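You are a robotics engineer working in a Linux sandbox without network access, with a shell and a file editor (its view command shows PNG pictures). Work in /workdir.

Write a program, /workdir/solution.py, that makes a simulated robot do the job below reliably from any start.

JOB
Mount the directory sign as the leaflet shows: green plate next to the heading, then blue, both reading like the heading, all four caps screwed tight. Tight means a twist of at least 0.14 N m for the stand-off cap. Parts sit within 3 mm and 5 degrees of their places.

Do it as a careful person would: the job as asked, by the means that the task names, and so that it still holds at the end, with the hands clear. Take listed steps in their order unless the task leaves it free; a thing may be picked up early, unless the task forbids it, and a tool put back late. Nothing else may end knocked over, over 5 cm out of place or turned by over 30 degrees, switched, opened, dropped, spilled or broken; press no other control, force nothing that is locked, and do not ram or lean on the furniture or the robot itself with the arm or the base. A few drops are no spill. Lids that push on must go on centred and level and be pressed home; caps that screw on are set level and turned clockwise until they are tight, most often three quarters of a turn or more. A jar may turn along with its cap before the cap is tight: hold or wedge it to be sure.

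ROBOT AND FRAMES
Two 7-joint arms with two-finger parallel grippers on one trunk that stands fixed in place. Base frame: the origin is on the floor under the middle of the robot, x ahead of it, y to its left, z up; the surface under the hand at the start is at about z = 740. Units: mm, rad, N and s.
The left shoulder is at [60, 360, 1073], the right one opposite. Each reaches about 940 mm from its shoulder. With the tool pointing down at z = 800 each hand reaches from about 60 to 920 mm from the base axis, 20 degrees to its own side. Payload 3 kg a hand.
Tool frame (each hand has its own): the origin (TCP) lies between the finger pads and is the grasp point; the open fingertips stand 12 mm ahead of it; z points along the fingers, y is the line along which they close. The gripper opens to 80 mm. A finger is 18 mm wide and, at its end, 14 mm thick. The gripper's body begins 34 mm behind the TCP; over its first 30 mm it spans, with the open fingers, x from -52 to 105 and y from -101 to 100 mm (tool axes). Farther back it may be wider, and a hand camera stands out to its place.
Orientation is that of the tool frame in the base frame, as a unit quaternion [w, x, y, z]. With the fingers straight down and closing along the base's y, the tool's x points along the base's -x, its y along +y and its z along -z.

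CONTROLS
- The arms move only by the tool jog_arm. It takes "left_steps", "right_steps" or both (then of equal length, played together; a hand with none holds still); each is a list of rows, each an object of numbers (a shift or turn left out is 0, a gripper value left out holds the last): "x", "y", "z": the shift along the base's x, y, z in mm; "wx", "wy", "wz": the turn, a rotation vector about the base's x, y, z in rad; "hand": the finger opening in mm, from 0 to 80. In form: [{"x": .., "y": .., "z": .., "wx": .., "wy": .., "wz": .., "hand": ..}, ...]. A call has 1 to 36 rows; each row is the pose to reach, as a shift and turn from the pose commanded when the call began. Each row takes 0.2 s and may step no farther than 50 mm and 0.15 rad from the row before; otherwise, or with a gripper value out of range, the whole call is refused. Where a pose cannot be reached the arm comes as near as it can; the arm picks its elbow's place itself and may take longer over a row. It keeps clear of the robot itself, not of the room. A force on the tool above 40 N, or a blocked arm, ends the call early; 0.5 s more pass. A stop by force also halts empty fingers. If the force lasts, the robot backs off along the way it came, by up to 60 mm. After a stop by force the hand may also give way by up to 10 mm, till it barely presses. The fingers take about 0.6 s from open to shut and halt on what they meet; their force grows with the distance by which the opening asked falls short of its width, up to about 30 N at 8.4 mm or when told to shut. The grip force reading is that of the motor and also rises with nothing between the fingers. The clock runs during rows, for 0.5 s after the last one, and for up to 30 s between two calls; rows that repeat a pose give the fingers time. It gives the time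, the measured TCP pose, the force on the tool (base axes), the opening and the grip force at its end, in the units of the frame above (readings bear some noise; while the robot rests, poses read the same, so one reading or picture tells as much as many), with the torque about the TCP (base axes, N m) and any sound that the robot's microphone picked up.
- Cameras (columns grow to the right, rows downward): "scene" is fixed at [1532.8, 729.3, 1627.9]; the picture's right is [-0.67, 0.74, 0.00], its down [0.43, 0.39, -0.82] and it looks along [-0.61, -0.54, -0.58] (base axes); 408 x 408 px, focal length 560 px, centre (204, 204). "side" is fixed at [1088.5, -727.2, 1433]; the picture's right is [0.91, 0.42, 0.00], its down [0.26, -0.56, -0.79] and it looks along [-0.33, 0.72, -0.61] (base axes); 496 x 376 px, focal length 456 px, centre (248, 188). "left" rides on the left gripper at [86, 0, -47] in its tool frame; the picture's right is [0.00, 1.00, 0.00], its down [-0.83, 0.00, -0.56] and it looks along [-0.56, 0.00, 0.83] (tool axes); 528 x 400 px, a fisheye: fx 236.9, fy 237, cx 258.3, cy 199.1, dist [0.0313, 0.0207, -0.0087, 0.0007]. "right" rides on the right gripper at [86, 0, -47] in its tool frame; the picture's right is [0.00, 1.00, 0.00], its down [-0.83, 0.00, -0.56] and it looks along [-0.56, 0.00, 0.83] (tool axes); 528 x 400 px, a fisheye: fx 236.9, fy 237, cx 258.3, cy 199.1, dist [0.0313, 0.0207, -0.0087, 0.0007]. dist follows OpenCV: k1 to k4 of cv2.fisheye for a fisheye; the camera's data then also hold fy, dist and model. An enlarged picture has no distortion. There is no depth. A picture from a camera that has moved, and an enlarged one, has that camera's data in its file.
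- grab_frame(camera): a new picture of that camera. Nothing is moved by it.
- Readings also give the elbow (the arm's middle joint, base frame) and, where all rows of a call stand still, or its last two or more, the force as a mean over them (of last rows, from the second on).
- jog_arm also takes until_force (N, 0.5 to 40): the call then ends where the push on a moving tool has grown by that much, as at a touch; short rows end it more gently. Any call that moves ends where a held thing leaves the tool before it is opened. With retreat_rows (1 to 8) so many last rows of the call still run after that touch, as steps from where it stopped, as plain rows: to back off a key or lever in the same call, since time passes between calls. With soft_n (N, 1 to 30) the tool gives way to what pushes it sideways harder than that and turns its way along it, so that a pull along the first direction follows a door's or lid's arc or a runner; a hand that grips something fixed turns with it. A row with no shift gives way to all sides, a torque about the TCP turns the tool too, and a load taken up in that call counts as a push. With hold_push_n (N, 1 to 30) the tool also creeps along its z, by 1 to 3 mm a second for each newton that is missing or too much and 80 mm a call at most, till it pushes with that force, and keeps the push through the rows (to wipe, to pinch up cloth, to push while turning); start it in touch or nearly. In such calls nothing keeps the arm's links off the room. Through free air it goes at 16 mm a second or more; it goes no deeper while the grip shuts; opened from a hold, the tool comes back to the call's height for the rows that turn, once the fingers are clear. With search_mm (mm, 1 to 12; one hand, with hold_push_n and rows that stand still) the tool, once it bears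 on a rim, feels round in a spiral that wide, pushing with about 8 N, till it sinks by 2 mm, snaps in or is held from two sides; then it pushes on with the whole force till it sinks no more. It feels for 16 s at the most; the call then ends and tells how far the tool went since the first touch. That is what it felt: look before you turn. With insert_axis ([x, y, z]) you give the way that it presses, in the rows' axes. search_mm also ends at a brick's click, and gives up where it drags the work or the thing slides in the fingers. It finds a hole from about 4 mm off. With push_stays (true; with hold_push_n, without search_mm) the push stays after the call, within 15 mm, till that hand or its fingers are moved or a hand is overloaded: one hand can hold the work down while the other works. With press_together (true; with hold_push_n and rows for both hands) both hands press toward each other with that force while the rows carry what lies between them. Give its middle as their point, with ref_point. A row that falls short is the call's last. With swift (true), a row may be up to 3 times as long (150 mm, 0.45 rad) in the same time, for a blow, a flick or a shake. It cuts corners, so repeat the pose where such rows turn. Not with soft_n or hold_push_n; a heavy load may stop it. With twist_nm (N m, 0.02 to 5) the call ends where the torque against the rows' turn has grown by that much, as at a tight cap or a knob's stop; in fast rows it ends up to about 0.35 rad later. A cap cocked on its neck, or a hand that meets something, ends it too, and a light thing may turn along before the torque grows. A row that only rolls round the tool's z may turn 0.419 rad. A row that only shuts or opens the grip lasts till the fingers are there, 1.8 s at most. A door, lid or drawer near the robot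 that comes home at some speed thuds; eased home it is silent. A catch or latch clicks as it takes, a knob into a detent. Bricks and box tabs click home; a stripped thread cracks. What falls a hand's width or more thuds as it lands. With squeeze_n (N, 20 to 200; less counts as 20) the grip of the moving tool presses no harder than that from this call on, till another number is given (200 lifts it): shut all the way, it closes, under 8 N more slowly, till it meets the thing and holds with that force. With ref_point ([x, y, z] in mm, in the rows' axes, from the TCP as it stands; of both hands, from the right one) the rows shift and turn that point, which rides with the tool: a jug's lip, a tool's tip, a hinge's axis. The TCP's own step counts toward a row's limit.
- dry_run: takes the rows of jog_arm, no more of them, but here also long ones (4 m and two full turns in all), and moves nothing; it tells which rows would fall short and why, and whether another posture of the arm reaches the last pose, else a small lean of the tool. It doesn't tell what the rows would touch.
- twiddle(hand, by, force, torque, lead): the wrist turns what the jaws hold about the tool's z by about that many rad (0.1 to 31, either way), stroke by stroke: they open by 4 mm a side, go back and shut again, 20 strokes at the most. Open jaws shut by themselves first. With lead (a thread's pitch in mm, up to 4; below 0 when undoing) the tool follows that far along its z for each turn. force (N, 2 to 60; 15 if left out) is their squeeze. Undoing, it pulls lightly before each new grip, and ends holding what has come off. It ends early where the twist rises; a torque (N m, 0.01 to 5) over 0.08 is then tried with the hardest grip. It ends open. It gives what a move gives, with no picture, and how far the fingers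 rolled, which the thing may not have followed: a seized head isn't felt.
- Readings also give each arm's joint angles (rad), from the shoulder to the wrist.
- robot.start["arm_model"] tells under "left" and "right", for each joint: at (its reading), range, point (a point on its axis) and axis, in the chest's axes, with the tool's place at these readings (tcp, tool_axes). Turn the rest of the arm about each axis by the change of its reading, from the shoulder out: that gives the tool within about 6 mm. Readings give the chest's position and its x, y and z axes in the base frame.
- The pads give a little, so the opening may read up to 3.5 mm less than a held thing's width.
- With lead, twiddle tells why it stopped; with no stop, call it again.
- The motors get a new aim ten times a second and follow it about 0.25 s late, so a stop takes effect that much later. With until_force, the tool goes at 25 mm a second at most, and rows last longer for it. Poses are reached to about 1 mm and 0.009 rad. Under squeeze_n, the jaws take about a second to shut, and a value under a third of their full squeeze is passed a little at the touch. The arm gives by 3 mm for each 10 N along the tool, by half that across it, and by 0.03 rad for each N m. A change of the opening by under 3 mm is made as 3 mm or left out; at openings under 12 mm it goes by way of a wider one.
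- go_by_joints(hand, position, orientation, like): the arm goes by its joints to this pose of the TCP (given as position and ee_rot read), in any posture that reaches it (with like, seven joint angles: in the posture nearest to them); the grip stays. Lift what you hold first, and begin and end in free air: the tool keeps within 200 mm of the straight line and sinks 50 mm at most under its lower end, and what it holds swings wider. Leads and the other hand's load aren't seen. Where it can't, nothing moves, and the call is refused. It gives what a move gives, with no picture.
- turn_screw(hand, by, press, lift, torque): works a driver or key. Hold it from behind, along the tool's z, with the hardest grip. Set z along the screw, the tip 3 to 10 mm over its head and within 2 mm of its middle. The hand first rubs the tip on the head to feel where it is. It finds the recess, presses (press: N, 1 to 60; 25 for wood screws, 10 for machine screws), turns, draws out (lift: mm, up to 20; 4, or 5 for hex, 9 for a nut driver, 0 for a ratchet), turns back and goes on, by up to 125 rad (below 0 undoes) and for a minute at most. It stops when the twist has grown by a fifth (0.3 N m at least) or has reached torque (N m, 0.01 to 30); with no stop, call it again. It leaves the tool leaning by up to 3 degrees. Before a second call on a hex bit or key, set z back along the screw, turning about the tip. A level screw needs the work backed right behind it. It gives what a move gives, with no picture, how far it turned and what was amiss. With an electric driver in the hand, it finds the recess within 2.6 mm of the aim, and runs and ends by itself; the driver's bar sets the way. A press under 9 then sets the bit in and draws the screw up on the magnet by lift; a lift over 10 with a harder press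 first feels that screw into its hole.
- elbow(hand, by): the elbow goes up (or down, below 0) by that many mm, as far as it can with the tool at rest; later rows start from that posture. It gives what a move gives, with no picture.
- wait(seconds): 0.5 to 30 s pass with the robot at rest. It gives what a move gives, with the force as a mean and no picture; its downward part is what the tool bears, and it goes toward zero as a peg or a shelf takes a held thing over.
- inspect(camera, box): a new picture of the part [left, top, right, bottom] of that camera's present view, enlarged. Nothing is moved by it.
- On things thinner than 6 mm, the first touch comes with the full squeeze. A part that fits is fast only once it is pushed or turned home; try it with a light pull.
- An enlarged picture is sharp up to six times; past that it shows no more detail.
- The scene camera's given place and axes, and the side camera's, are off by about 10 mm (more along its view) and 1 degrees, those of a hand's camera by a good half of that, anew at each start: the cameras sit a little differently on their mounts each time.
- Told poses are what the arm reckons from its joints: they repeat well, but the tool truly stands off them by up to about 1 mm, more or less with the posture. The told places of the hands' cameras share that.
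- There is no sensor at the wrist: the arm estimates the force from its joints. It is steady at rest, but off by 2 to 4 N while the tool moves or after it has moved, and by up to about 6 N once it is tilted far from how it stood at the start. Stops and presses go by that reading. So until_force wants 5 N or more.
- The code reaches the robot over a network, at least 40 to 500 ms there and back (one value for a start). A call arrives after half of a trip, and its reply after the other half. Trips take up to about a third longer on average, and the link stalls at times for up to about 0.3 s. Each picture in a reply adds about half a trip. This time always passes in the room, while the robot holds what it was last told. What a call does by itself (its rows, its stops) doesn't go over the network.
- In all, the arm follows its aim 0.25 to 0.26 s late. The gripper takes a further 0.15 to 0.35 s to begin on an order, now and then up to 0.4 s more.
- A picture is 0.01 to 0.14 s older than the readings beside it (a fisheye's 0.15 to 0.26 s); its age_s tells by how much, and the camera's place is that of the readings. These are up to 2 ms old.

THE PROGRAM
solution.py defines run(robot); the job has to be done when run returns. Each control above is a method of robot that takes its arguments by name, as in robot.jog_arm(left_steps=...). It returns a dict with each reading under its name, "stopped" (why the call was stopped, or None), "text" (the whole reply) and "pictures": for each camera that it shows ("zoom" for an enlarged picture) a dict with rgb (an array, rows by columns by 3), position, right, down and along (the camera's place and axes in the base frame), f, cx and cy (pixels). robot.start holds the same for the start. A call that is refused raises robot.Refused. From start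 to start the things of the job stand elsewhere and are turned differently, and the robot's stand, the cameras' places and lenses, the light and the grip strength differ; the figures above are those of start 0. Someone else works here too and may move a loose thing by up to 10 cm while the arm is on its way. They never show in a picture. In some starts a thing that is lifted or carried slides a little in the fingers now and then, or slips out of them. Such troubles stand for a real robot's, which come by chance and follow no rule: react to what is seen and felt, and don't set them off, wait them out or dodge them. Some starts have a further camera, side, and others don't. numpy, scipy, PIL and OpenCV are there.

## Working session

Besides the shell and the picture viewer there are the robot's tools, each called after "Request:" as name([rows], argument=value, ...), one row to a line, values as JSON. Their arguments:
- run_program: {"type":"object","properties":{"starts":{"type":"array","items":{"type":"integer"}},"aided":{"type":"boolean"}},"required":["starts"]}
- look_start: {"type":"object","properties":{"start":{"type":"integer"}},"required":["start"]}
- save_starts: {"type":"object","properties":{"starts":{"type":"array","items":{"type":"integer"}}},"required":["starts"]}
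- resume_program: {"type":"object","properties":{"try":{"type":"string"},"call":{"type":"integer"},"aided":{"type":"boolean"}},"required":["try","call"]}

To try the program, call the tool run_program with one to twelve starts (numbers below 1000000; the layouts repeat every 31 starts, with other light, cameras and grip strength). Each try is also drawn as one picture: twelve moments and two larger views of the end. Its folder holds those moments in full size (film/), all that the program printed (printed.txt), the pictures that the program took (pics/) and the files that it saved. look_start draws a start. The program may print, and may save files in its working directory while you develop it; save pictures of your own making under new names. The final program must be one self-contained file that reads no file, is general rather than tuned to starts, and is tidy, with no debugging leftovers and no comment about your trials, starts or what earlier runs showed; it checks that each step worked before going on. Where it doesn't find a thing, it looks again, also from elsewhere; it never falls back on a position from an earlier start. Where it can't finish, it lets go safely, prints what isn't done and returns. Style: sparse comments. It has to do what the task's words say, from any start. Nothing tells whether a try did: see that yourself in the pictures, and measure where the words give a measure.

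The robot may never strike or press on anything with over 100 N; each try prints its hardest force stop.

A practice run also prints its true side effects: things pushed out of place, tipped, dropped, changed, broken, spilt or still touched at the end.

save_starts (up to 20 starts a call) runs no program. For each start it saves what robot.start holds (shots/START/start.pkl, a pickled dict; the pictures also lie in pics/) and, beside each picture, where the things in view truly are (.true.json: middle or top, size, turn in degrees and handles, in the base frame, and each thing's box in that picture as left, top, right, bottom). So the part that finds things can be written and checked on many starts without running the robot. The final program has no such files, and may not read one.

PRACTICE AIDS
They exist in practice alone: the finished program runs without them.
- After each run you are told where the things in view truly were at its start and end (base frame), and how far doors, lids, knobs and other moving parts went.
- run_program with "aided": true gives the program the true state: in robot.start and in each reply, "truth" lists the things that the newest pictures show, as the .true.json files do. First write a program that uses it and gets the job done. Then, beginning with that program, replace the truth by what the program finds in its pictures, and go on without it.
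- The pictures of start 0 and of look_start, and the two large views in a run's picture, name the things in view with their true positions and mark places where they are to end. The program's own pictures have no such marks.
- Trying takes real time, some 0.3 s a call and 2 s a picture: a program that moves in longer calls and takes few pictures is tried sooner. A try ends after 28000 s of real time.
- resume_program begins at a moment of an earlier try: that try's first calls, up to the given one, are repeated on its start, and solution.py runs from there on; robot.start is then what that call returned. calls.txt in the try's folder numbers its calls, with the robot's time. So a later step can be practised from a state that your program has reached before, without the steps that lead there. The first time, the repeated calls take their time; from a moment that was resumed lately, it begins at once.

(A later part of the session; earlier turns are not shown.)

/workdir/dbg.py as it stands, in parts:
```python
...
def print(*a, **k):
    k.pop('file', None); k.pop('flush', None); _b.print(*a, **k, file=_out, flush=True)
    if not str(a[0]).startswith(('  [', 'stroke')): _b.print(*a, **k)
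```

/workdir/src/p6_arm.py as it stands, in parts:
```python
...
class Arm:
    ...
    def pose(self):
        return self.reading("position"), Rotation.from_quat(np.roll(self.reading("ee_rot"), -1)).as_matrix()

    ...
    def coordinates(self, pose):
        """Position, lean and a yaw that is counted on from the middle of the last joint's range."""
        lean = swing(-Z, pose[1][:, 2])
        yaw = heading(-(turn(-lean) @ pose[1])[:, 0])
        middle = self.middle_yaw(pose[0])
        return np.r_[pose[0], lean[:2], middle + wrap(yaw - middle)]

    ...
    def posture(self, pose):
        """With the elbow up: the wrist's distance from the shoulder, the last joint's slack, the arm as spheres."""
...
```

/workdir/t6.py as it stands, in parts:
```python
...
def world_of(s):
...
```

```bash
cd /workdir && cat > t26.py <<'E'
from t25 import *
run=sys.argv[1]; lo,hi=map(int,sys.argv[2:4]); L=Log(run); s=int(run.split('start')[1]); w,A=world_of(s%31)
for n,(c,k,r) in enumerate(L.R,1):
    if c not in('jog_arm','elbow') : continue
    h=k.get('hand') or ('left' if 'left_steps' in k else 'right'); a=A[h=='right']; a.link.state=r; span,slack,S,el=a.posture(a.pose); off=r[h+'_elbow']-el
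    if lo<=n<=hi and (np.linalg.norm(off)>float(sys.argv[4]) or c=='elbow'): print(n,c[0],h[0],len(k.get(h+'_steps',[])),a.pose[0].round(),a.coordinates(a.pose)[3:].round(1),'span %.0f slack %.1f'%(span,slack),off.round(),np.round(r[h+'_joint angles'],1))
E
python3 t26.py 018_start28 0 800 45| sed 's/  */ /g; s/\. / /g; s/\.\]/]/g' | cut -c1-200;python3 t26.py 018_start25 0 900 80| sed 's/  */ /g; s/\. / /g; s/\.\]/]/g' | cut -c1-200 | head -30
```

```text
1 j r 17 [ 420 -450 1090] [0 0 0] span 361 slack 2.3 [-15 -78 -9] [ 0.2 -0.6 -0.4 2.6 -0.2 1.2 -0 ]
2 e r 0 [ 420 -450 1090] [0 0 0] span 361 slack 2.3 [-11 -49 -4] [ 0 -0.6 -0.3 2.6 -0.2 1.1 -0.1]
19 j r 17 [584 -3 830] [-0 0 1.4] span 548 slack 2.9 [ 33 -50 -7] [ 0.2 0.6 0.4 1.9 -0.4 0.7 -0.6]
22 j r 17 [584 -3 830] [-0 -0 3] span 548 slack 1.2 [ 59 -91 -25] [-0 0.7 0.7 1.9 -0.6 0.8 -2 ]
23 e r 0 [584 -3 830] [0 0 3] span 548 slack 1.2 [ 7 -10 -1] [ 0.5 0.6 0.1 1.9 -0.1 0.7 -2.4]
35 j l 19 [558 72 830] [-0 -0 0.3] span 488 slack 1.2 [-43 -70 -13] [ 1.1 0.5 -0.6 2.1 0.5 0.6 0.5]
36 e l 0 [559 72 830] [-0 -0 0.3] span 489 slack 1.2 [-34 -55 -8] [ 1 0.5 -0.4 2.1 0.4 0.6 0.6]
39 j l 10 [734 239 930] [-0 0 0.4] span 601 slack 1.5 [-11 -63 -10] [ 0.6 0.6 -0.5 1.6 0.4 1 0.4]
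99 j l 4 [479 379 802] [ 0.1 0.8 -0.1] span 503 slack 2.1 [ 0 -47 -4] [ 0.3 0.6 -0.3 2.1 0.1 1.3 -0.2]
101 j l 2 [481 378 781] [ 0.1 0.8 -0.1] span 507 slack 2.1 [ -1 -49 -4] [ 0.3 0.6 -0.3 2.1 0.1 1.3 -0.2]
102 j l 5 [481 378 757] [ 0.1 0.8 -0.1] span 512 slack 2.1 [ -1 -52 -5] [ 0.3 0.7 -0.3 2 0.1 1.2 -0.2]
103 j l 1 [480 378 757] [ 0.1 0.8 -0.1] span 512 slack 2.1 [ -1 -51 -5] [ 0.3 0.7 -0.3 2 0.1 1.2 -0.2]
104 j l 2 [480 378 787] [ 0.1 0.8 -0.1] span 506 slack 2.1 [ -0 -48 -4] [ 0.3 0.6 -0.3 2.1 0.1 1.3 -0.2]
132 j l 14 [687 294 800] [ 0.9 0 -1.6] span 604 slack 2.2 [-33 -85 -17] [ 0.8 0.9 -0.6 1.7 -0.4 1 -0.9]
133 e l 0 [687 294 800] [ 0.9 0 -1.6] span 604 slack 2.2 [-13 -36 -2] [ 0.5 0.8 -0.2 1.6 -0.7 1.1 -0.8]
270 j r 14 [ 278 -148 930] [0 0 0.2] span 225 slack 1.5 [-49 50 -8] [ 0.4 -0.6 0.4 3 0.4 0.7 0.3]
271 e r 0 [ 278 -148 930] [0 0 0.2] span 226 slack 1.5 [-32 33 -3] [ 0.5 -0.5 0.3 3 0.2 0.7 0.4]
274 j l 9 [266 493 936] [-0 0 0.1] span 173 slack 2.6 [ 227 -220 -297] [-1.6 -1.7 1.3 3 1.3 1.8 -1.4]
275 e l 0 [266 493 936] [-0 0 0.1] span 173 slack 2.6 [ 227 -220 -297] [-1.6 -1.7 1.3 3 1.3 1.8 -1.4]
276 j l 1 [266 493 936] [-0 0 0.1] span 173 slack 2.6 [ 227 -220 -297] [-1.6 -1.7 1.3 3 1.3 1.8 -1.4]
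277 j l 1 [266 493 941] [-0 0 0.1] span 175 slack 2.6 [ 229 -218 -283] [-1.6 -1.7 1.2 3 1.2 1.7 -1.4]
278 j l 19 [ 510 181 1075] [ 0 -0 0] span 447 slack 1.7 [ -16 -302 -223] [-1.3 -1.3 1.2 2.2 1.2 1.8 -0.4]
279 e l 0 [ 510 181 1076] [ 0 -0 0] span 447 slack 1.7 [ -36 -119 -25] [-0.8 -0.4 1.1 2.3 0.4 1.1 0 ]
281 j l 6 [ 640 181 1075] [0 0 0] span 559 slack 1.8 [-22 -93 -19] [-1.8 -0.4 1.9 1.8 0.4 1.2 0 ]
282 e l 0 [ 640 181 1075] [0 0 0] span 560 slack 1.8 [-11 -40 -3] [-2.1 -0.2 2.4 1.8 0.2 1.1 0.2]
284 j l 6 [ 770 181 1075] [0 0 0] span 677 slack 1.8 [-11 -70 -20] [-2.4 -0.8 2.3 1.1 0.5 1.4 0 ]
285 e l 0 [ 770 182 1075] [0 0 0] span 677 slack 1.8 [ -6 -31 -4] [-2.7 -0.6 2.8 1.2 0.2 1.4 0.1]
287 j l 16 [ 420 450 1090] [ 0 0 -0] span 362 slack 2.3 [-14 199 -58] [-2.4 0.8 2.3 2.5 -0.6 1.3 0.3]
288 e l 0 [ 420 449 1091] [ 0 0 -0] span 362 slack 2.3 [-16 96 -13] [-2.9 0.6 2.7 2.6 -0.3 1.2 0 ]
297 j r 22 [ 419 -450 1090] [ 0 0 -0] span 362 slack 2.3 [-10 -46 -3] [ 0 -0.6 -0.2 2.6 -0.1 1.2 -0.1]
300 j l 13 [773 482 885] [0 0 0.8] span 636 slack 1.5 [ 19 -119 -48] [-2.7 -1 2.2 1.4 0.8 1.1 0.2]
301 e l 0 [773 482 885] [ 0 -0 0.8] span 635 slack 1.5 [ 15 -87 -23] [-2.8 -0.9 2.5 1.4 0.6 1 0.3]
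303 j l 14 [759 97 885] [ 0 -0 0.8] span 659 slack 0.9 [-36 -93 -38] [-2.2 -1 2.3 1.3 0.8 1.2 0.8]
304 e l 0 [760 97 886] [ 0 -0 0.8] span 659 slack 0.9 [-19 -51 -10] [-2.5 -0.9 2.7 1.3 0.4 1.1 0.9]
306 j l 17 [500 488 885] [-0 -0 0.9] span 370 slack 1.5 [ 18 -65 -8] [-2.2 -0.2 1.9 2.5 0.4 0.6 0.3]
308 j l 16 [758 138 885] [0 0 0.8] span 646 slack 0.9 [-28 -86 -27] [-2.3 -0.9 2.4 1.4 0.6 1.1 0.8]
309 e l 0 [758 137 885] [0 0 0.8] span 646 slack 0.9 [-17 -53 -10] [-2.5 -0.8 2.7 1.4 0.4 1 1 ]
311 j l 5 [754 46 885] [0 0 0.7] span 675 slack 0.9 [-30 -66 -22] [-2.3 -1 2.5 1.2 0.6 1.2 0.9]
312 e l 0 [754 47 885] [0 0 0.7] span 675 slack 0.9 [-15 -33 -5] [-2.5 -0.9 2.8 1.2 0.3 1.1 1 ]
315 j l 14 [779 437 886] [-0 0 0.7] span 636 slack 1.5 [ 12 -115 -43] [-2.6 -1 2.3 1.4 0.8 1.1 0.2]
316 e l 0 [779 437 885] [-0 0 0.7] span 636 slack 1.5 [ 7 -74 -17] [-2.8 -0.8 2.6 1.4 0.5 1 0.3]
318 j l 15 [ 420 450 1090] [-0 -0 0] span 361 slack 2.3 [-16 192 -54] [-2.5 0.8 2.4 2.5 -0.6 1.3 0.3]
319 e l 0 [ 420 450 1090] [-0 -0 -0] span 361 slack 2.3 [-17 113 -18] [-2.8 0.7 2.6 2.6 -0.3 1.2 0.1]
324 j r 15 [ 420 -450 1090] [-0 -0 -0] span 360 slack 2.3 [ -9 -47 -3] [ 0 -0.6 -0.2 2.6 -0.1 1.1 -0.1]
325 j l 14 [725 452 884] [-0 0 -0.1] span 585 slack 2.3 [ 16 -125 -39] [-2.6 -0.8 2.3 1.7 0.7 1 -0.6]
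326 e l 0 [725 452 885] [ 0 0 -0.1] span 585 slack 2.3 [ 10 -77 -13] [-2.8 -0.7 2.6 1.7 0.4 0.9 -0.5]
328 j l 14 [ 420 450 1090] [ 0 0 -0] span 361 slack 2.3 [-16 189 -53] [-2.5 0.8 2.4 2.5 -0.6 1.3 0.2]
329 e l 0 [ 420 450 1090] [ 0 0 -0] span 361 slack 2.3 [-17 100 -14] [-2.8 0.6 2.7 2.6 -0.3 1.2 0 ]
342 j r 15 [ 420 -451 1090] [ 0 0 -0] span 362 slack 2.3 [-10 -48 -4] [ 0 -0.6 -0.2 2.6 -0.1 1.1 -0.1]
343 j l 9 [ 471 234 1075] [ 0 0 -0] span 401 slack 1.8 [ 34 90 -14] [-2.1 0.5 2.5 2.4 -0.3 1.1 0.6]
344 e l 0 [ 471 234 1075] [ 0 0 -0] span 401 slack 1.8 [24 68 -8] [-2.3 0.4 2.6 2.4 -0.2 1.1 0.5]
348 j l 6 [ 731 234 1075] [-0 0 0] span 631 slack 1.9 [ -9 -71 -15] [-2.4 -0.5 2.4 1.5 0.4 1.3 -0 ]
349 e l 0 [ 731 234 1075] [-0 0 0] span 631 slack 1.9 [ -7 -53 -7] [-2.5 -0.5 2.5 1.5 0.3 1.3 0 ]
351 j l 11 [786 86 829] [ 0 0 -0] span 689 slack 1.8 [-27 -65 -27] [-2.4 -1.2 2.4 1 0.7 1.2 0 ]
352 e l 0 [786 86 829] [ 0 0 -0] span 689 slack 1.8 [-19 -46 -12] [-2.5 -1.1 2.7 1 0.5 1.1 0.1]
354 j l 20 [ 419 450 1090] [ 0 -0 0] span 359 slack 2.3 [-14 204 -62] [-2.4 0.9 2.3 2.5 -0.6 1.3 0.3]
355 e l 0 [ 420 450 1090] [ 0 -0 0] span 360 slack 2.3 [-16 101 -15] [-2.8 0.6 2.7 2.6 -0.3 1.2 0 ]
390 j l 16 [712 347 806] [ 0 -0 0] span 566 slack 2.1 [ -10 -135 -42] [-2.4 -0.9 2.4 1.8 0.8 0.8 -0.4]
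391 e l 0 [712 347 806] [ 0 -0 0] span 566 slack 2.1 [ -2 -49 -6] [-2.8 -0.7 2.8 1.8 0.3 0.7 -0.2]
393 j l 2 [713 347 785] [ 0 -0 0] span 571 slack 2.1 [ -3 -58 -8] [-2.8 -0.8 2.8 1.8 0.4 0.7 -0.2]
394 j l 5 [712 346 761] [ 0 -0 0] span 574 slack 2.1 [ -6 -82 -15] [-2.7 -0.8 2.7 1.7 0.5 0.7 -0.3]
395 j l 1 [712 346 761] [ 0 -0 0] span 574 slack 2.1 [ -6 -82 -15] [-2.7 -0.8 2.7 1.7 0.5 0.7 -0.3]
396 j l 2 [712 345 791] [ 0 -0 0] span 569 slack 2.1 [ -7 -102 -23] [-2.6 -0.8 2.6 1.8 0.6 0.7 -0.4]
397 j l 18 [786 85 823] [-0 -0 0.1] span 689 slack 1.6 [-26 -66 -27] [-2.4 -1.2 2.4 1 0.8 1.2 0.2]
398 e l 0 [787 86 823] [-0 -0 0.1] span 690 slack 1.6 [-19 -48 -14] [-2.5 -1.1 2.6 1 0.5 1.1 0.3]
399 j l 3 [786 85 822] [-0 0 0.1] span 690 slack 1.6 [-19 -48 -13] [-2.5 -1.1 2.6 1 0.5 1.1 0.3]
401 j l 1 [786 87 809] [-0 -0 0.1] span 689 slack 1.6 [-22 -54 -18] [-2.5 -1.2 2.6 1 0.6 1.1 0.2]
402 j l 3 [787 86 804] [-0 -0 0.1] span 690 slack 1.6 [-24 -57 -20] [-2.4 -1.2 2.5 1 0.6 1.1 0.2]
403 j l 4 [786 86 823] [0 0 0.1] span 690 slack 1.6 [-26 -64 -26] [-2.4 -1.2 2.4 1 0.7 1.2 0.2]
404 e l 0 [786 86 822] [0 0 0.1] span 690 slack 1.6 [-17 -42 -10] [-2.5 -1.1 2.7 1 0.4 1.1 0.3]
406 j l 1 [785 87 808] [0 0 0.1] span 690 slack 1.6 [-19 -47 -13] [-2.5 -1.2 2.7 1 0.5 1.1 0.3]
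407 j l 3 [785 87 800] [0 0 0.1] span 690 slack 1.6 [-22 -54 -18] [-2.5 -1.2 2.6 1 0.6 1.1 0.2]
408 j l 12 [786 88 800] [ 0 -0 -1.1] span 689 slack 2.9 [-28 -67 -30] [-2.4 -1.2 2.4 1 0.8 1.1 -1.1]
409 j l 1 [786 88 800] [ 0 -0 -1.1] span 689 slack 2.9 [-28 -67 -30] [-2.4 -1.2 2.4 1 0.8 1.1 -1.1]
410 j l 2 [784 87 824] [ 0 -0 -1.1] span 687 slack 2.9 [-30 -70 -30] [-2.4 -1.2 2.4 1 0.8 1.2 -1.1]
411 j l 24 [786 86 825] [ 0 -0 1.1] span 689 slack 0.6 [-35 -81 -48] [-2.3 -1.3 2.2 1 1 1.2 1.1]
412 e l 0 [786 86 825] [ 0 -0 1.1] span 689 slack 0.6 [-19 -46 -13] [-2.5 -1.1 2.7 1 0.5 1.1 1.3]
414 j l 6 [784 85 800] [-0 -0 1.1] span 689 slack 0.6 [-25 -59 -23] [-2.4 -1.2 2.5 1 0.7 1.1 1.2]
415 j l 1 [784 86 800] [-0 -0 1.1] span 689 slack 0.6 [-25 -61 -22] [-2.4 -1.2 2.5 1 0.7 1.1 1.2]
416 j l 1 [785 86 800] [-0 -0 1.1] span 689 slack 0.6 [-25 -60 -22] [-2.4 -1.2 2.5 1 0.7 1.1 1.2]
417 j l 12 [785 86 800] [-0 -0 -3.4] span 689 slack 0.6 [-28 -67 -28] [-2.4 -1.2 2.4 1 0.8 1.1 -3.3]
418 j l 1 [785 86 800] [-0 -0 -3.4] span 689 slack 0.6 [-28 -67 -28] [-2.4 -1.2 2.4 1 0.8 1.1 -3.3]
419 j l 12 [780 82 818] [-0 -0 -0.2] span 681 slack 2.0 [-42 -95 -59] [-2.2 -1.3 2.1 1.1 1.1 1.2 -0.3]
420 j l 14 [782 82 812] [-0 -0 0.4] span 684 slack 1.3 [-41 -92 -63] [-2.2 -1.4 2 1 1.2 1.3 0.4]
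421 j l 7 [779 80 825] [-0 -0 0.7] span 681 slack 1.0 [-43 -97 -67] [-2.2 -1.4 2 1.1 1.2 1.3 0.7]
422 j l 1 [779 80 825] [-0 -0 0.7] span 681 slack 1.0 [-43 -97 -67] [-2.2 -1.4 2 1.1 1.2 1.3 0.7]
423 j l 1 [779 80 825] [-0 -0 0.7] span 681 slack 1.0 [-43 -97 -67] [-2.2 -1.4 2 1.1 1.2 1.3 0.7]
424 j l 1 [779 80 825] [-0 -0 0.7] span 681 slack 1.0 [-43 -97 -67] [-2.2 -1.4 2 1.1 1.2 1.3 0.7]
425 j l 1 [778 80 834] [-0 -0 0.7] span 681 slack 1.0 [-43 -98 -68] [-2.2 -1.4 2 1.1 1.2 1.3 0.7]
426 j l 15 [ 464 169 1075] [0 0 0] span 416 slack 1.6 [ -60 -233 -103] [-0.9 -0.9 1.1 2.3 0.8 1.4 -0.2]
427 e l 0 [ 464 170 1075] [0 0 0] span 416 slack 1.6 [-27 -64 -7] [-0.2 -0.4 0.6 2.4 0.2 1.1 0.3]
431 j l 6 [ 724 169 1075] [0 0 0] span 639 slack 1.8 [16 48 -7] [-0.2 0.5 0.6 1.4 -0.3 1.3 0.4]
433 j l 15 [ 420 450 1090] [-0 -0 0] span 361 slack 2.3 [ 13 -47 -3] [-0.5 -0.6 0.2 2.6 0.2 1.1 -0.4]
448 j l 12 [783 86 800] [ 0 -0 -3.4] span 686 slack 0.6 [ 27 85 -44] [-0.1 1.3 0.9 1 -1 1.2 -2.7]
449 j l 1 [782 86 800] [ 0 -0 -3.4] span 687 slack 0.6 [ 27 84 -44] [-0.1 1.3 0.9 1 -1 1.2 -2.7]
453 j l 12 [782 87 799] [ 0 -0 -3.4] span 687 slack 0.6 [ 26 83 -42] [-0.1 1.3 0.9 1 -0.9 1.2 -2.7]
454 j l 1 [782 87 798] [ 0 -0 -3.4] span 687 slack 0.6 [ 26 83 -42] [-0.1 1.3 0.9 1 -0.9 1.2 -2.7]
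458 j l 12 [782 86 797] [ 0 0 -3.4] span 689 slack 0.6 [ 26 81 -43] [-0.1 1.3 0.9 1 -1 1.2 -2.7]
459 j l 1 [782 86 797] [ 0 0 -3.4] span 689 slack 0.6 [ 26 81 -43] [-0.1 1.3 0.9 1 -1 1.2 -2.7]
478 j l 1 [782 86 797] [-0 0 0.7] span 688 slack 1.1 [ 14 42 -10] [ 0.1 1.1 0.4 1.1 -0.4 1 1.2]
479 j l 1 [782 87 797] [-0 0 0.6] span 688 slack 1.1 [14 42 -9] [ 0.1 1.1 0.4 1 -0.4 1 1.1]
480 j l 1 [782 86 797] [-0 0 0.5] span 688 slack 1.2 [ 15 43 -10] [ 0.1 1.1 0.4 1 -0.4 1 1 ]
481 j l 1 [782 86 798] [0 0 0.4] span 688 slack 1.3 [ 16 47 -11] [ 0.1 1.2 0.5 1 -0.5 1 1 ]
482 j l 1 [782 86 798] [-0 0 0.4] span 688 slack 1.4 [ 16 48 -13] [ 0.1 1.2 0.5 1 -0.5 1 0.9]
483 j l 1 [782 86 798] [-0 0 0.3] span 688 slack 1.4 [ 16 49 -12] [ 0.1 1.2 0.5 1 -0.5 1.1 0.8]
484 j l 1 [782 86 798] [-0 0 0.2] span 688 slack 1.5 [ 17 49 -13] [ 0.1 1.2 0.5 1 -0.5 1.1 0.8]
485 j l 1 [782 86 798] [-0 0 0.1] span 688 slack 1.6 [ 17 50 -13] [ 0.1 1.2 0.5 1 -0.5 1.1 0.7]
486 j l 1 [782 86 798] [-0 0 0.1] span 688 slack 1.7 [ 17 51 -14] [ 0.1 1.2 0.5 1 -0.5 1.1 0.6]
487 j l 1 [782 86 798] [-0 0 0.1] span 688 slack 1.7 [ 17 51 -14] [ 0.1 1.2 0.5 1 -0.5 1.1 0.6]
488 j l 2 [782 87 822] [-0 0 0.1] span 686 slack 1.7 [ 18 51 -14] [ 0.1 1.1 0.5 1.1 -0.5 1.1 0.6]
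490 j l 14 [752 386 806] [-0 0 -0] span 608 slack 2.1 [ -6 83 -19] [-0.5 0.9 0.5 1.6 -0.5 0.8 0.3]
491 e l 0 [753 385 807] [-0 0 -0] span 608 slack 2.1 [-2 39 -4] [-0.2 0.8 0.2 1.6 -0.2 0.8 0.1]
502 j l 12 [751 158 800] [ 0 0 -1.3] span 636 slack 2.6 [ 17 67 -14] [-0.1 0.9 0.5 1.4 -0.5 0.9 -0.8]
503 j l 1 [751 158 800] [-0 0 -1.3] span 636 slack 2.6 [ 17 67 -14] [-0.1 0.9 0.5 1.4 -0.5 0.9 -0.8]
504 j l 2 [750 156 825] [-0 -0 -1.3] span 632 slack 2.6 [ 18 67 -13] [-0.1 0.9 0.5 1.4 -0.5 0.9 -0.8]
510 j l 12 [750 156 800] [ 0 -0 -3.3] span 635 slack 0.6 [ 26 108 -38] [-0.3 1.1 0.7 1.4 -0.8 1 -2.7]
511 j l 1 [750 156 799] [ 0 -0 -3.3] span 635 slack 0.6 [ 26 107 -38] [-0.3 1.1 0.7 1.4 -0.8 1 -2.6]
515 j l 12 [749 156 799] [ 0 0 -3.3] span 635 slack 0.6 [ 26 109 -39] [-0.3 1.1 0.7 1.4 -0.8 1 -2.6]
516 j l 1 [750 157 799] [ 0 0 -3.3] span 636 slack 0.6 [ 27 108 -39] [-0.3 1.1 0.7 1.4 -0.8 1 -2.6]
520 j l 12 [750 156 797] [-0 -0 -3.3] span 634 slack 0.6 [ 27 112 -42] [-0.3 1.1 0.8 1.4 -0.8 1 -2.6]
521 j l 1 [750 157 798] [-0 -0 -3.3] span 634 slack 0.6 [ 27 112 -42] [-0.3 1.1 0.8 1.4 -0.8 1 -2.6]
525 j l 12 [750 156 797] [ 0 -0 -3.2] span 635 slack 0.8 [ 26 107 -39] [-0.3 1.1 0.7 1.4 -0.8 1 -2.5]
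526 j l 1 [750 156 797] [ 0 -0 -3.2] span 635 slack 0.8 [ 26 107 -39] [-0.3 1.1 0.7 1.4 -0.8 1 -2.5]
573 j l 12 [580 3 800] [-0 0 -1.1] span 548 slack 2.6 [ 40 64 -11] [ 0.2 0.7 0.4 1.9 -0.4 0.7 -0.3]
574 j l 1 [579 2 800] [-0 0 -1.1] span 548 slack 2.6 [ 41 64 -11] [ 0.2 0.7 0.4 1.9 -0.4 0.7 -0.3]
575 j l 2 [579 2 825] [-0 0 -1.1] span 545 slack 2.6 [ 41 62 -11] [ 0.2 0.7 0.5 1.9 -0.4 0.7 -0.3]
581 j l 12 [580 1 800] [ 0 -0 -3.6] span 548 slack 0.6 [ 79 132 -53] [-0.2 0.9 0.8 1.8 -0.9 0.9 -2.5]
582 j l 1 [579 1 799] [ 0 -0 -3.6] span 548 slack 0.6 [ 79 132 -53] [-0.2 0.9 0.8 1.8 -0.9 0.8 -2.5]
586 j l 12 [580 1 799] [ 0 -0 -3.6] span 547 slack 0.6 [ 78 131 -51] [-0.2 0.9 0.8 1.8 -0.9 0.8 -2.5]
587 j l 1 [580 1 799] [ 0 -0 -3.6] span 547 slack 0.6 [ 77 131 -51] [-0.2 0.9 0.8 1.8 -0.9 0.8 -2.5]
591 j l 12 [579 2 798] [-0 0 -3.6] span 547 slack 0.6 [ 79 134 -54] [-0.2 0.9 0.9 1.8 -0.9 0.8 -2.5]
592 j l 1 [579 1 797] [-0 0 -3.6] span 547 slack 0.6 [ 79 133 -54] [-0.2 0.9 0.8 1.8 -0.9 0.8 -2.5]
596 j l 12 [579 1 797] [-0 -0 -3.6] span 546 slack 0.6 [ 79 134 -53] [-0.2 0.9 0.8 1.8 -0.9 0.8 -2.5]
597 j l 1 [579 1 797] [-0 -0 -3.6] span 546 slack 0.6 [ 79 133 -53] [-0.2 0.9 0.8 1.8 -0.9 0.8 -2.5]
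646 j l 25 [746 157 823] [-0 0 -2.3] span 629 slack 1.6 [ 23 88 -24] [-0.2 0.9 0.6 1.5 -0.6 0.9 -1.7]
647 e l 0 [746 156 823] [-0 0 -2.3] span 629 slack 1.6 [14 51 -8] [ 0 0.9 0.4 1.5 -0.4 0.9 -1.8]
648 j l 13 [547 72 823] [-0 0 -2.3] span 480 slack 1.9 [30 55 -6] [ 0.1 0.5 0.4 2.1 -0.4 0.6 -1.5]
650 j l 1 [550 73 809] [-0 0 -2.3] span 484 slack 1.9 [31 57 -8] [ 0.1 0.5 0.4 2.1 -0.4 0.5 -1.5]
651 j l 3 [551 74 800] [-0 0 -2.3] span 485 slack 1.9 [31 58 -7] [ 0.1 0.6 0.4 2.1 -0.4 0.5 -1.5]
652 j l 12 [552 71 799] [ 0 0 -3.6] span 487 slack 0.6 [ 51 96 -21] [-0.1 0.6 0.6 2.1 -0.7 0.6 -2.6]
653 j l 1 [552 70 799] [ 0 0 -3.6] span 487 slack 0.6 [ 51 96 -21] [-0.1 0.6 0.6 2.1 -0.7 0.6 -2.6]
654 j l 2 [550 69 825] [ 0 0 -3.6] span 484 slack 0.6 [ 50 93 -20] [-0.2 0.6 0.7 2.1 -0.6 0.6 -2.6]
655 j l 15 [547 71 825] [ 0 -0 -2.3] span 480 slack 1.9 [32 57 -9] [ 0.1 0.5 0.4 2.1 -0.4 0.6 -1.5]
657 j l 6 [548 71 800] [ 0 -0 -2.3] span 484 slack 1.9 [34 61 -9] [ 0.1 0.6 0.4 2.1 -0.4 0.5 -1.5]
658 j l 1 [548 71 800] [ 0 0 -2.3] span 485 slack 1.9 [34 62 -9] [ 0.1 0.6 0.4 2.1 -0.4 0.5 -1.5]
659 j l 1 [548 72 800] [ 0 0 -2.3] span 485 slack 1.9 [34 62 -9] [ 0.1 0.6 0.4 2.1 -0.4 0.5 -1.5]
660 j l 4 [548 72 800] [ 0 0 -3.6] span 484 slack 0.6 [ 52 100 -23] [-0.1 0.6 0.6 2.1 -0.7 0.6 -2.6]
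661 j l 1 [548 72 800] [ 0 0 -3.6] span 484 slack 0.6 [ 52 100 -23] [-0.1 0.6 0.6 2.1 -0.7 0.6 -2.6]
662 j l 4 [549 72 800] [-0 0 -2.3] span 484 slack 1.8 [34 63 -9] [ 0.1 0.6 0.4 2.1 -0.4 0.5 -1.5]
663 j l 1 [548 71 800] [ 0 0 -2.3] span 484 slack 1.9 [35 63 -9] [ 0.1 0.6 0.4 2.1 -0.5 0.5 -1.5]
664 j l 1 [548 71 800] [ 0 0 -2.3] span 484 slack 1.9 [35 63 -9] [ 0.1 0.6 0.4 2.1 -0.5 0.5 -1.5]
665 j l 4 [547 72 800] [ 0 0 -3.6] span 484 slack 0.6 [ 54 101 -24] [-0.1 0.7 0.7 2.1 -0.7 0.6 -2.6]
666 j l 1 [548 71 800] [ 0 0 -3.6] span 484 slack 0.6 [ 54 102 -24] [-0.1 0.7 0.7 2.1 -0.7 0.6 -2.6]
667 j l 4 [547 72 800] [-0 0 -2.3] span 483 slack 1.9 [ 35 64 -10] [ 0.1 0.6 0.4 2.1 -0.5 0.5 -1.5]
668 j l 1 [548 72 800] [-0 0 -2.3] span 483 slack 1.9 [ 35 64 -10] [ 0.1 0.6 0.4 2.1 -0.5 0.5 -1.5]
669 j l 1 [549 72 800] [-0 0 -2.3] span 484 slack 1.9 [35 64 -9] [ 0.1 0.6 0.4 2.1 -0.5 0.5 -1.5]
670 j l 4 [549 72 800] [ 0 0 -3.6] span 484 slack 0.6 [ 51 99 -22] [-0.1 0.6 0.6 2.1 -0.7 0.6 -2.6]
671 j l 1 [549 72 800] [ 0 0 -3.6] span 484 slack 0.6 [ 51 99 -22] [-0.1 0.6 0.6 2.1 -0.7 0.6 -2.6]
672 j l 4 [549 72 799] [-0 -0 -2.3] span 483 slack 1.9 [33 61 -9] [ 0.1 0.6 0.4 2.1 -0.4 0.5 -1.5]
673 j l 1 [548 72 799] [-0 -0 -2.3] span 483 slack 1.9 [33 62 -9] [ 0.1 0.6 0.4 2.1 -0.4 0.5 -1.5]
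674 j l 1 [548 72 799] [-0 -0 -2.3] span 483 slack 1.9 [35 61 -9] [ 0.1 0.6 0.4 2.1 -0.4 0.5 -1.5]
675 j l 4 [548 72 799] [-0 -0 -3.6] span 482 slack 0.6 [ 52 101 -23] [-0.1 0.6 0.6 2.1 -0.7 0.6 -2.6]
676 j l 1 [548 72 799] [-0 -0 -3.6] span 483 slack 0.6 [ 52 101 -23] [-0.1 0.6 0.6 2.1 -0.7 0.6 -2.6]
677 j l 4 [548 71 799] [-0 0 -2.3] span 484 slack 1.9 [35 64 -9] [ 0.1 0.6 0.4 2.1 -0.5 0.5 -1.5]
678 j l 1 [548 71 799] [ 0 0 -2.3] span 484 slack 1.9 [35 64 -9] [ 0.1 0.6 0.4 2.1 -0.5 0.5 -1.5]
679 j l 1 [548 72 799] [ 0 0 -2.3] span 483 slack 1.9 [ 35 64 -10] [ 0.1 0.6 0.4 2.1 -0.5 0.5 -1.5]
680 j l 4 [548 72 799] [ 0 0 -3.6] span 483 slack 0.6 [ 53 102 -24] [-0.2 0.7 0.7 2.1 -0.7 0.6 -2.6]
681 j l 1 [548 71 799] [ 0 0 -3.6] span 484 slack 0.6 [ 53 102 -23] [-0.1 0.7 0.7 2.1 -0.7 0.6 -2.6]
682 j l 4 [548 72 798] [ 0 0 -2.3] span 484 slack 1.9 [35 65 -9] [ 0.1 0.6 0.4 2.1 -0.5 0.5 -1.5]
683 j l 1 [548 72 799] [ 0 0 -2.3] span 484 slack 1.9 [ 36 64 -10] [ 0.1 0.6 0.4 2.1 -0.5 0.5 -1.5]
684 j l 1 [548 72 799] [ 0 0 -2.3] span 484 slack 1.9 [ 36 64 -10] [ 0.1 0.6 0.4 2.1 -0.5 0.5 -1.5]
685 j l 4 [548 72 799] [ 0 -0 -3.6] span 483 slack 0.6 [ 52 99 -23] [-0.1 0.6 0.6 2.1 -0.7 0.6 -2.6]
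686 j l 1 [548 71 799] [ 0 -0 -3.6] span 483 slack 0.6 [ 52 100 -23] [-0.1 0.6 0.6 2.1 -0.7 0.6 -2.6]
687 j l 4 [548 72 799] [-0 -0 -2.3] span 483 slack 1.9 [34 62 -9] [ 0.1 0.6 0.4 2.1 -0.4 0.5 -1.5]
688 j l 1 [548 71 798] [-0 -0 -2.3] span 483 slack 1.9 [34 63 -9] [ 0.1 0.6 0.4 2.1 -0.5 0.5 -1.5]
689 j l 1 [548 72 798] [-0 -0 -2.3] span 483 slack 1.9 [34 63 -9] [ 0.1 0.6 0.4 2.1 -0.5 0.5 -1.5]
690 j l 4 [548 72 798] [-0 -0 -3.6] span 483 slack 0.6 [ 53 102 -23] [-0.1 0.7 0.7 2.1 -0.7 0.6 -2.6]
691 j l 1 [548 72 798] [-0 -0 -3.6] span 483 slack 0.6 [ 53 102 -23] [-0.1 0.7 0.7 2.1 -0.7 0.6 -2.6]
692 j l 4 [548 71 799] [-0 0 -2.3] span 483 slack 1.9 [ 35 65 -10] [ 0.1 0.6 0.4 2.1 -0.5 0.5 -1.5]
693 j l 1 [548 72 798] [ 0 0 -2.3] span 485 slack 1.9 [35 65 -9] [ 0.1 0.6 0.4 2.1 -0.5 0.5 -1.5]
694 j l 1 [548 72 798] [ 0 0 -2.3] span 485 slack 1.9 [35 65 -9] [ 0.1 0.6 0.4 2.1 -0.5 0.5 -1.5]
695 j l 4 [548 72 798] [ 0 0 -3.6] span 485 slack 0.6 [ 54 103 -24] [-0.2 0.7 0.7 2.1 -0.7 0.6 -2.6]
696 j l 1 [548 72 798] [ 0 0 -3.6] span 485 slack 0.6 [ 54 103 -24] [-0.2 0.7 0.7 2.1 -0.7 0.6 -2.6]
697 j l 4 [549 72 798] [-0 0 -2.3] span 484 slack 1.9 [34 62 -9] [ 0.1 0.6 0.4 2.1 -0.4 0.5 -1.5]
698 j l 1 [548 71 798] [ 0 0 -2.3] span 484 slack 1.9 [35 63 -9] [ 0.1 0.6 0.4 2.1 -0.5 0.5 -1.5]
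699 j l 1 [548 72 798] [ 0 0 -2.3] span 484 slack 1.9 [34 63 -9] [ 0.1 0.6 0.4 2.1 -0.5 0.5 -1.5]
700 j l 4 [548 72 798] [-0 -0 -3.6] span 483 slack 0.6 [ 53 101 -23] [-0.1 0.7 0.6 2.1 -0.7 0.6 -2.6]
701 j l 1 [548 72 798] [-0 -0 -3.6] span 483 slack 0.6 [ 53 101 -23] [-0.1 0.7 0.6 2.1 -0.7 0.6 -2.6]
702 j l 4 [549 72 798] [-0 -0 -2.3] span 483 slack 1.9 [35 64 -9] [ 0.1 0.6 0.4 2.1 -0.5 0.5 -1.5]
703 j l 1 [548 72 798] [-0 -0 -2.3] span 483 slack 1.9 [ 35 64 -10] [ 0.1 0.6 0.4 2.1 -0.5 0.5 -1.5]
704 j l 1 [548 72 798] [-0 -0 -2.3] span 483 slack 1.9 [ 35 64 -10] [ 0.1 0.6 0.4 2.1 -0.5 0.5 -1.5]
705 j l 4 [548 72 798] [-0 -0 -3.6] span 482 slack 0.6 [ 53 103 -24] [-0.2 0.7 0.7 2.1 -0.7 0.6 -2.6]
706 j l 1 [548 72 798] [-0 -0 -3.6] span 482 slack 0.6 [ 53 103 -24] [-0.1 0.7 0.7 2.1 -0.7 0.6 -2.6]
707 j l 4 [548 72 798] [-0 -0 -2.3] span 482 slack 1.9 [ 35 66 -10] [ 0.1 0.6 0.4 2.1 -0.5 0.5 -1.5]
708 j l 1 [548 72 798] [ 0 -0 -2.3] span 484 slack 1.9 [35 65 -9] [ 0.1 0.6 0.4 2.1 -0.5 0.5 -1.5]
709 j l 1 [548 72 798] [ 0 -0 -2.3] span 483 slack 1.9 [35 65 -9] [ 0.1 0.6 0.4 2.1 -0.5 0.5 -1.5]
710 j l 4 [548 72 798] [ 0 -0 -3.2] span 484 slack 1.0 [ 48 90 -18] [-0.1 0.6 0.6 2.1 -0.6 0.6 -2.3]
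711 j l 1 [548 72 798] [ 0 -0 -3.2] span 484 slack 1.0 [ 48 90 -18] [-0.1 0.6 0.6 2.1 -0.6 0.6 -2.3]
712 j l 3 [548 72 798] [-0 0 -2.3] span 484 slack 1.9 [35 64 -9] [ 0.1 0.6 0.4 2.1 -0.5 0.5 -1.5]
713 j l 1 [548 72 798] [-0 0 -2.3] span 484 slack 1.9 [35 64 -9] [ 0.1 0.6 0.4 2.1 -0.5 0.5 -1.5]
714 j l 1 [548 72 798] [-0 0 -2.3] span 484 slack 1.9 [35 64 -9] [ 0.1 0.6 0.4 2.1 -0.5 0.5 -1.5]
715 j l 4 [548 72 798] [-0 -0 -3.6] span 483 slack 0.6 [ 53 102 -23] [-0.1 0.7 0.6 2.1 -0.7 0.6 -2.6]
716 j l 1 [548 72 798] [-0 -0 -3.6] span 483 slack 0.6 [ 53 102 -23] [-0.1 0.7 0.6 2.1 -0.7 0.6 -2.6]
717 j l 4 [548 72 797] [-0 -0 -2.3] span 482 slack 1.9 [35 65 -9] [ 0.1 0.6 0.4 2.1 -0.5 0.5 -1.5]
718 j l 1 [548 72 798] [ 0 -0 -2.3] span 483 slack 1.9 [35 64 -9] [ 0.1 0.6 0.4 2.1 -0.5 0.5 -1.5]
719 j l 1 [548 72 798] [ 0 -0 -2.3] span 483 slack 1.9 [35 64 -9] [ 0.1 0.6 0.4 2.1 -0.5 0.5 -1.5]
720 j l 4 [548 72 798] [ 0 -0 -3.6] span 483 slack 0.6 [ 54 103 -24] [-0.1 0.7 0.7 2.1 -0.7 0.6 -2.6]
721 j l 1 [548 72 798] [ 0 -0 -3.6] span 483 slack 0.6 [ 54 102 -24] [-0.1 0.7 0.7 2.1 -0.7 0.6 -2.6]
722 j l 4 [548 71 798] [-0 -0 -2.3] span 483 slack 1.9 [ 36 65 -10] [ 0.1 0.6 0.4 2.1 -0.5 0.5 -1.4]
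723 j l 1 [548 71 798] [-0 -0 -2.3] span 483 slack 1.9 [ 36 66 -10] [ 0.1 0.6 0.4 2.1 -0.5 0.5 -1.5]
724 j l 1 [548 72 798] [-0 -0 -2.3] span 483 slack 1.9 [ 36 66 -10] [ 0.1 0.6 0.4 2.1 -0.5 0.5 -1.5]
725 j l 4 [548 72 797] [-0 0 -3.6] span 483 slack 0.6 [ 53 101 -23] [-0.1 0.7 0.6 2.1 -0.7 0.6 -2.6]
726 j l 1 [549 72 798] [-0 0 -3.6] span 484 slack 0.6 [ 52 101 -23] [-0.1 0.7 0.6 2.1 -0.7 0.6 -2.6]
727 j l 4 [548 71 797] [-0 0 -2.3] span 485 slack 1.9 [35 64 -9] [ 0.1 0.6 0.4 2.1 -0.4 0.5 -1.5]
728 j l 1 [548 72 797] [-0 0 -2.3] span 485 slack 1.9 [35 64 -9] [ 0.1 0.6 0.4 2.1 -0.5 0.5 -1.5]
729 j l 1 [548 72 797] [-0 -0 -2.3] span 483 slack 1.9 [35 63 -9] [ 0.1 0.6 0.4 2.1 -0.5 0.5 -1.5]
730 j l 4 [548 71 797] [ 0 0 -3.6] span 485 slack 0.6 [ 53 102 -23] [-0.1 0.7 0.6 2.1 -0.7 0.6 -2.6]
731 j l 1 [548 71 797] [ 0 0 -3.6] span 485 slack 0.6 [ 53 102 -23] [-0.1 0.7 0.6 2.1 -0.7 0.6 -2.6]
732 j l 4 [548 72 796] [ 0 0 -2.3] span 485 slack 1.9 [35 64 -9] [ 0.1 0.6 0.4 2.1 -0.5 0.5 -1.5]
733 j l 1 [548 71 797] [ 0 0 -2.3] span 485 slack 1.9 [35 64 -9] [ 0.1 0.6 0.4 2.1 -0.5 0.5 -1.5]
734 j l 1 [548 71 797] [ 0 0 -2.3] span 484 slack 1.9 [35 64 -9] [ 0.1 0.6 0.4 2.1 -0.5 0.5 -1.5]
735 j l 4 [548 71 797] [ 0 -0 -2.9] span 484 slack 1.3 [ 43 81 -16] [-0 0.6 0.5 2.1 -0.6 0.6 -1.9]
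736 j l 1 [548 71 797] [ 0 -0 -2.9] span 484 slack 1.3 [ 43 81 -16] [-0 0.6 0.5 2.1 -0.6 0.6 -1.9]
737 j l 2 [548 71 797] [ 0 0 -2.3] span 485 slack 1.9 [ 36 66 -10] [ 0.1 0.6 0.4 2.1 -0.5 0.5 -1.5]
738 j l 1 [548 71 797] [ 0 0 -2.3] span 485 slack 1.9 [ 36 66 -10] [ 0.1 0.6 0.4 2.1 -0.5 0.5 -1.5]
739 j l 1 [548 72 797] [ 0 0 -2.3] span 485 slack 1.9 [ 36 66 -10] [ 0.1 0.6 0.4 2.1 -0.5 0.5 -1.5]
740 j l 4 [548 71 797] [ 0 0 -2.9] span 485 slack 1.3 [ 44 83 -15] [-0 0.6 0.5 2.1 -0.6 0.6 -1.9]
741 j l 1 [548 71 797] [ 0 0 -2.9] span 485 slack 1.3 [ 44 83 -15] [-0 0.6 0.5 2.1 -0.6 0.6 -1.9]
742 j l 2 [549 71 797] [-0 0 -2.3] span 485 slack 1.9 [ 36 66 -10] [ 0.1 0.6 0.4 2.1 -0.5 0.5 -1.5]
743 j l 1 [548 72 796] [-0 -0 -2.3] span 483 slack 1.9 [ 35 65 -10] [ 0.1 0.6 0.4 2.1 -0.5 0.5 -1.5]
744 j l 1 [548 72 797] [-0 -0 -2.3] span 484 slack 1.9 [ 36 65 -10] [ 0.1 0.6 0.4 2.1 -0.5 0.5 -1.5]
745 j l 1 [549 72 797] [ 0 -0 -2.4] span 484 slack 1.8 [ 37 68 -10] [ 0.1 0.6 0.5 2.1 -0.5 0.5 -1.5]
746 j l 1 [548 72 797] [ 0 -0 -2.5] span 484 slack 1.7 [ 38 71 -11] [ 0 0.6 0.5 2.1 -0.5 0.5 -1.6]
747 j l 1 [548 72 797] [ 0 -0 -2.5] span 484 slack 1.6 [ 39 72 -12] [ 0 0.6 0.5 2.1 -0.5 0.5 -1.6]
748 j l 1 [548 71 797] [ 0 -0 -2.6] span 484 slack 1.6 [ 40 74 -12] [ 0 0.6 0.5 2.1 -0.5 0.6 -1.7]
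749 j l 1 [548 71 797] [ 0 -0 -2.7] span 483 slack 1.5 [ 41 76 -14] [-0 0.6 0.5 2.1 -0.6 0.6 -1.8]
750 j l 1 [548 72 797] [ 0 -0 -2.8] span 484 slack 1.4 [ 42 79 -14] [-0 0.6 0.5 2.1 -0.6 0.6 -1.8]
751 j l 1 [548 71 797] [ 0 -0 -2.8] span 483 slack 1.3 [ 44 81 -16] [-0 0.6 0.5 2.1 -0.6 0.6 -1.9]
752 j l 1 [549 71 797] [-0 -0 -2.9] span 483 slack 1.3 [ 44 83 -15] [-0 0.6 0.5 2.1 -0.6 0.6 -2 ]
753 j l 1 [549 71 797] [-0 -0 -3] span 483 slack 1.2 [ 45 85 -16] [-0.1 0.6 0.6 2.1 -0.6 0.6 -2 ]
754 j l 1 [548 71 797] [ 0 -0 -3.1] span 483 slack 1.1 [ 46 88 -18] [-0.1 0.6 0.6 2.1 -0.6 0.6 -2.1]
755 j l 1 [548 71 797] [ 0 -0 -3.1] span 484 slack 1.0 [ 47 89 -18] [-0.1 0.6 0.6 2.1 -0.6 0.6 -2.2]
756 j l 1 [548 71 797] [ 0 -0 -3.2] span 483 slack 1.0 [ 49 92 -19] [-0.1 0.6 0.6 2.1 -0.7 0.6 -2.2]
757 j l 1 [548 71 797] [ 0 -0 -3.3] span 483 slack 0.9 [ 51 95 -20] [-0.1 0.6 0.6 2.1 -0.7 0.6 -2.3]
758 j l 1 [548 71 797] [ 0 -0 -3.4] span 483 slack 0.8 [ 51 97 -21] [-0.1 0.6 0.6 2.1 -0.7 0.6 -2.4]
759 j l 1 [548 71 797] [ 0 -0 -3.4] span 483 slack 0.8 [ 51 97 -21] [-0.1 0.6 0.6 2.1 -0.7 0.6 -2.4]
760 j l 2 [548 72 822] [ 0 -0 -3.4] span 480 slack 0.8 [ 50 95 -21] [-0.2 0.6 0.7 2.1 -0.6 0.6 -2.4]
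762 j l 26 [ 450 363 1029] [-0 -0 -0.8] span 343 slack 2.8 [ 5 -87 -12] [-0.6 -0.5 0.6 2.6 0.3 1 -1 ]
763 j l 9 [ 420 450 1090] [ 0 -0 -0] span 360 slack 2.3 [ 36 -104 -17] [-0.8 -0.7 0.5 2.6 0.3 1.2 -0.5]
764 e l 0 [ 420 450 1090] [ 0 -0 -0] span 360 slack 2.3 [ 8 -30 -2] [-0.4 -0.6 0.2 2.6 0.1 1.1 -0.3]
21 j r 16 [603 -45 830] [-0 -0 3] span 540 slack 1.2 [ 52 -96 -25] [-0.1 0.7 0.7 1.9 -0.6 0.8 -2 ]
22 e r 0 [603 -45 830] [-0 -0 3] span 540 slack 1.2 [ 3 -4 -0] [ 0.5 0.6 0 1.9 -0 0.6 -2.4]
35 e l 0 [605 -42 830] [-0 0 0.2] span 590 slack 1.2 [-36 -48 -8] [ 1 0.7 -0.4 1.7 0.4 0.8 0.6]
49 j l 26 [296 268 988] [ 0 0 -0.1] span 206 slack 1.8 [ 68 135 -36] [ 0.9 -1 -0.6 3 -0.5 1.1 0.7]
50 j l 4 [297 268 944] [ 0 0 -0.1] span 185 slack 1.8 [ 130 241 -161] [ 1.2 -1.3 -1.1 3 -1.1 1.4 1.1]
51 e l 0 [297 268 945] [ 0 0 -0.1] span 184 slack 1.8 [ 131 240 -161] [ 1.2 -1.3 -1.1 3 -1.1 1.4 1.1]
52 j l 1 [297 268 945] [ 0 0 -0.1] span 184 slack 1.8 [ 131 240 -161] [ 1.2 -1.3 -1.1 3 -1.1 1.4 1.1]
53 j l 1 [297 267 950] [ 0 0 -0.1] span 187 slack 1.8 [ 133 238 -158] [ 1.2 -1.3 -1.1 3 -1 1.4 1.1]
54 j l 11 [ 454 224 1075] [ 0 -0 0] span 389 slack 1.7 [ 138 223 -119] [ 1.7 -1 -1.1 2.4 -0.8 1.4 1 ]
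55 e l 0 [ 454 223 1075] [ 0 -0 0] span 389 slack 1.7 [21 55 -5] [ 0.8 -0.4 -0.4 2.5 -0.2 1.1 0.5]
61 j l 14 [ 420 450 1090] [ 0 -0 0] span 361 slack 2.3 [-18 128 -24] [ 0.4 -0.7 -0.6 2.6 -0.4 1.2 0.1]
62 e l 0 [ 420 450 1090] [ 0 -0 0] span 361 slack 2.3 [-13 69 -6] [ 0.1 -0.6 -0.4 2.6 -0.2 1.2 -0.1]
127 e l 0 [655 191 801] [-0.4 -0 -1.5] span 529 slack 1.8 [ 8 43 -2] [-0 0.6 0.3 2 0.4 0.5 -1.7]
134 e l 0 [660 243 799] [ 0.9 -0 -1.6] span 598 slack 2.3 [-25 -54 -7] [ 0.7 0.8 -0.4 1.7 -0.6 1.1 -0.8]
182 e l 0 [ 420 450 1090] [ 0 -0 0] span 361 slack 2.3 [-7 28 -1] [-0.1 -0.6 -0.1 2.6 -0.1 1.1 -0.2]
193 j l 6 [323 268 930] [-0 -0 -0] span 200 slack 1.8 [ -48 -143 -39] [-0.3 -0.8 0.8 3 0.7 0.9 -0.2]
194 e l 0 [323 268 930] [-0 -0 -0] span 200 slack 1.8 [ -48 -142 -39] [-0.3 -0.8 0.8 3 0.7 0.9 -0.2]
203 j l 9 [600 223 806] [ 0 0 -0.5] span 473 slack 2.3 [ 22 104 -20] [-0.4 0.6 0.6 2.1 -0.7 0.6 0.2]
204 e l 0 [600 222 806] [ 0 0 -0.5] span 474 slack 2.4 [11 49 -4] [-0.1 0.5 0.3 2.2 -0.3 0.5 -0.1]
244 j l 12 [723 150 790] [ 0 0 -1.6] span 612 slack 2.4 [ 26 99 -28] [-0.2 1 0.6 1.5 -0.7 0.9 -0.9]
245 j l 1 [724 149 791] [ 0 0 -1.6] span 613 slack 2.4 [ 27 99 -27] [-0.2 1 0.6 1.5 -0.7 0.9 -0.9]
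246 j l 3 [724 150 831] [ 0 0 -1.6] span 609 slack 2.4 [ 28 98 -26] [-0.2 0.9 0.7 1.6 -0.6 0.9 -0.9]
247 j l 16 [ 471 234 1075] [-0 0 0] span 402 slack 1.8 [-23 -99 -15] [-0.5 -0.5 0.7 2.4 0.3 1.1 0 ]
248 e l 0 [ 471 234 1075] [-0 0 0] span 401 slack 1.8 [ -6 -21 -1] [ 0.1 -0.4 0.2 2.4 0.1 1.1 0.2]
297 e r 0 [ 464 -231 1075] [0 0 0] span 396 slack 1.8 [-12 42 -3] [-0.1 -0.4 0.3 2.5 0.1 1.1 0.2]
328 j l 6 [330 292 885] [ 0 0 -0.5] span 191 slack 2.3 [ 33 172 -54] [ 1 -0.7 -1.1 3 -1 0.8 0.4]
329 e l 0 [330 292 885] [ 0 0 -0.5] span 192 slack 2.3 [ 33 171 -54] [ 1 -0.7 -1.1 3 -1 0.8 0.4]
331 j l 23 [569 416 885] [-0 -0 -0.4] span 424 slack 2.6 [-24 181 -59] [ 1.8 -0.7 -1.9 2.3 -0.9 0.8 0.1]
332 e l 0 [569 416 885] [-0 -0 -0.4] span 425 slack 2.6 [-7 59 -6] [ 2.3 -0.3 -2.4 2.3 -0.3 0.6 -0.3]
334 j l 17 [614 -52 884] [ 0 -0 -0.4] span 603 slack 1.8 [ 121 162 -190] [ 2.9 -1.5 -1.6 1.5 -1.5 1.6 0.9]
```

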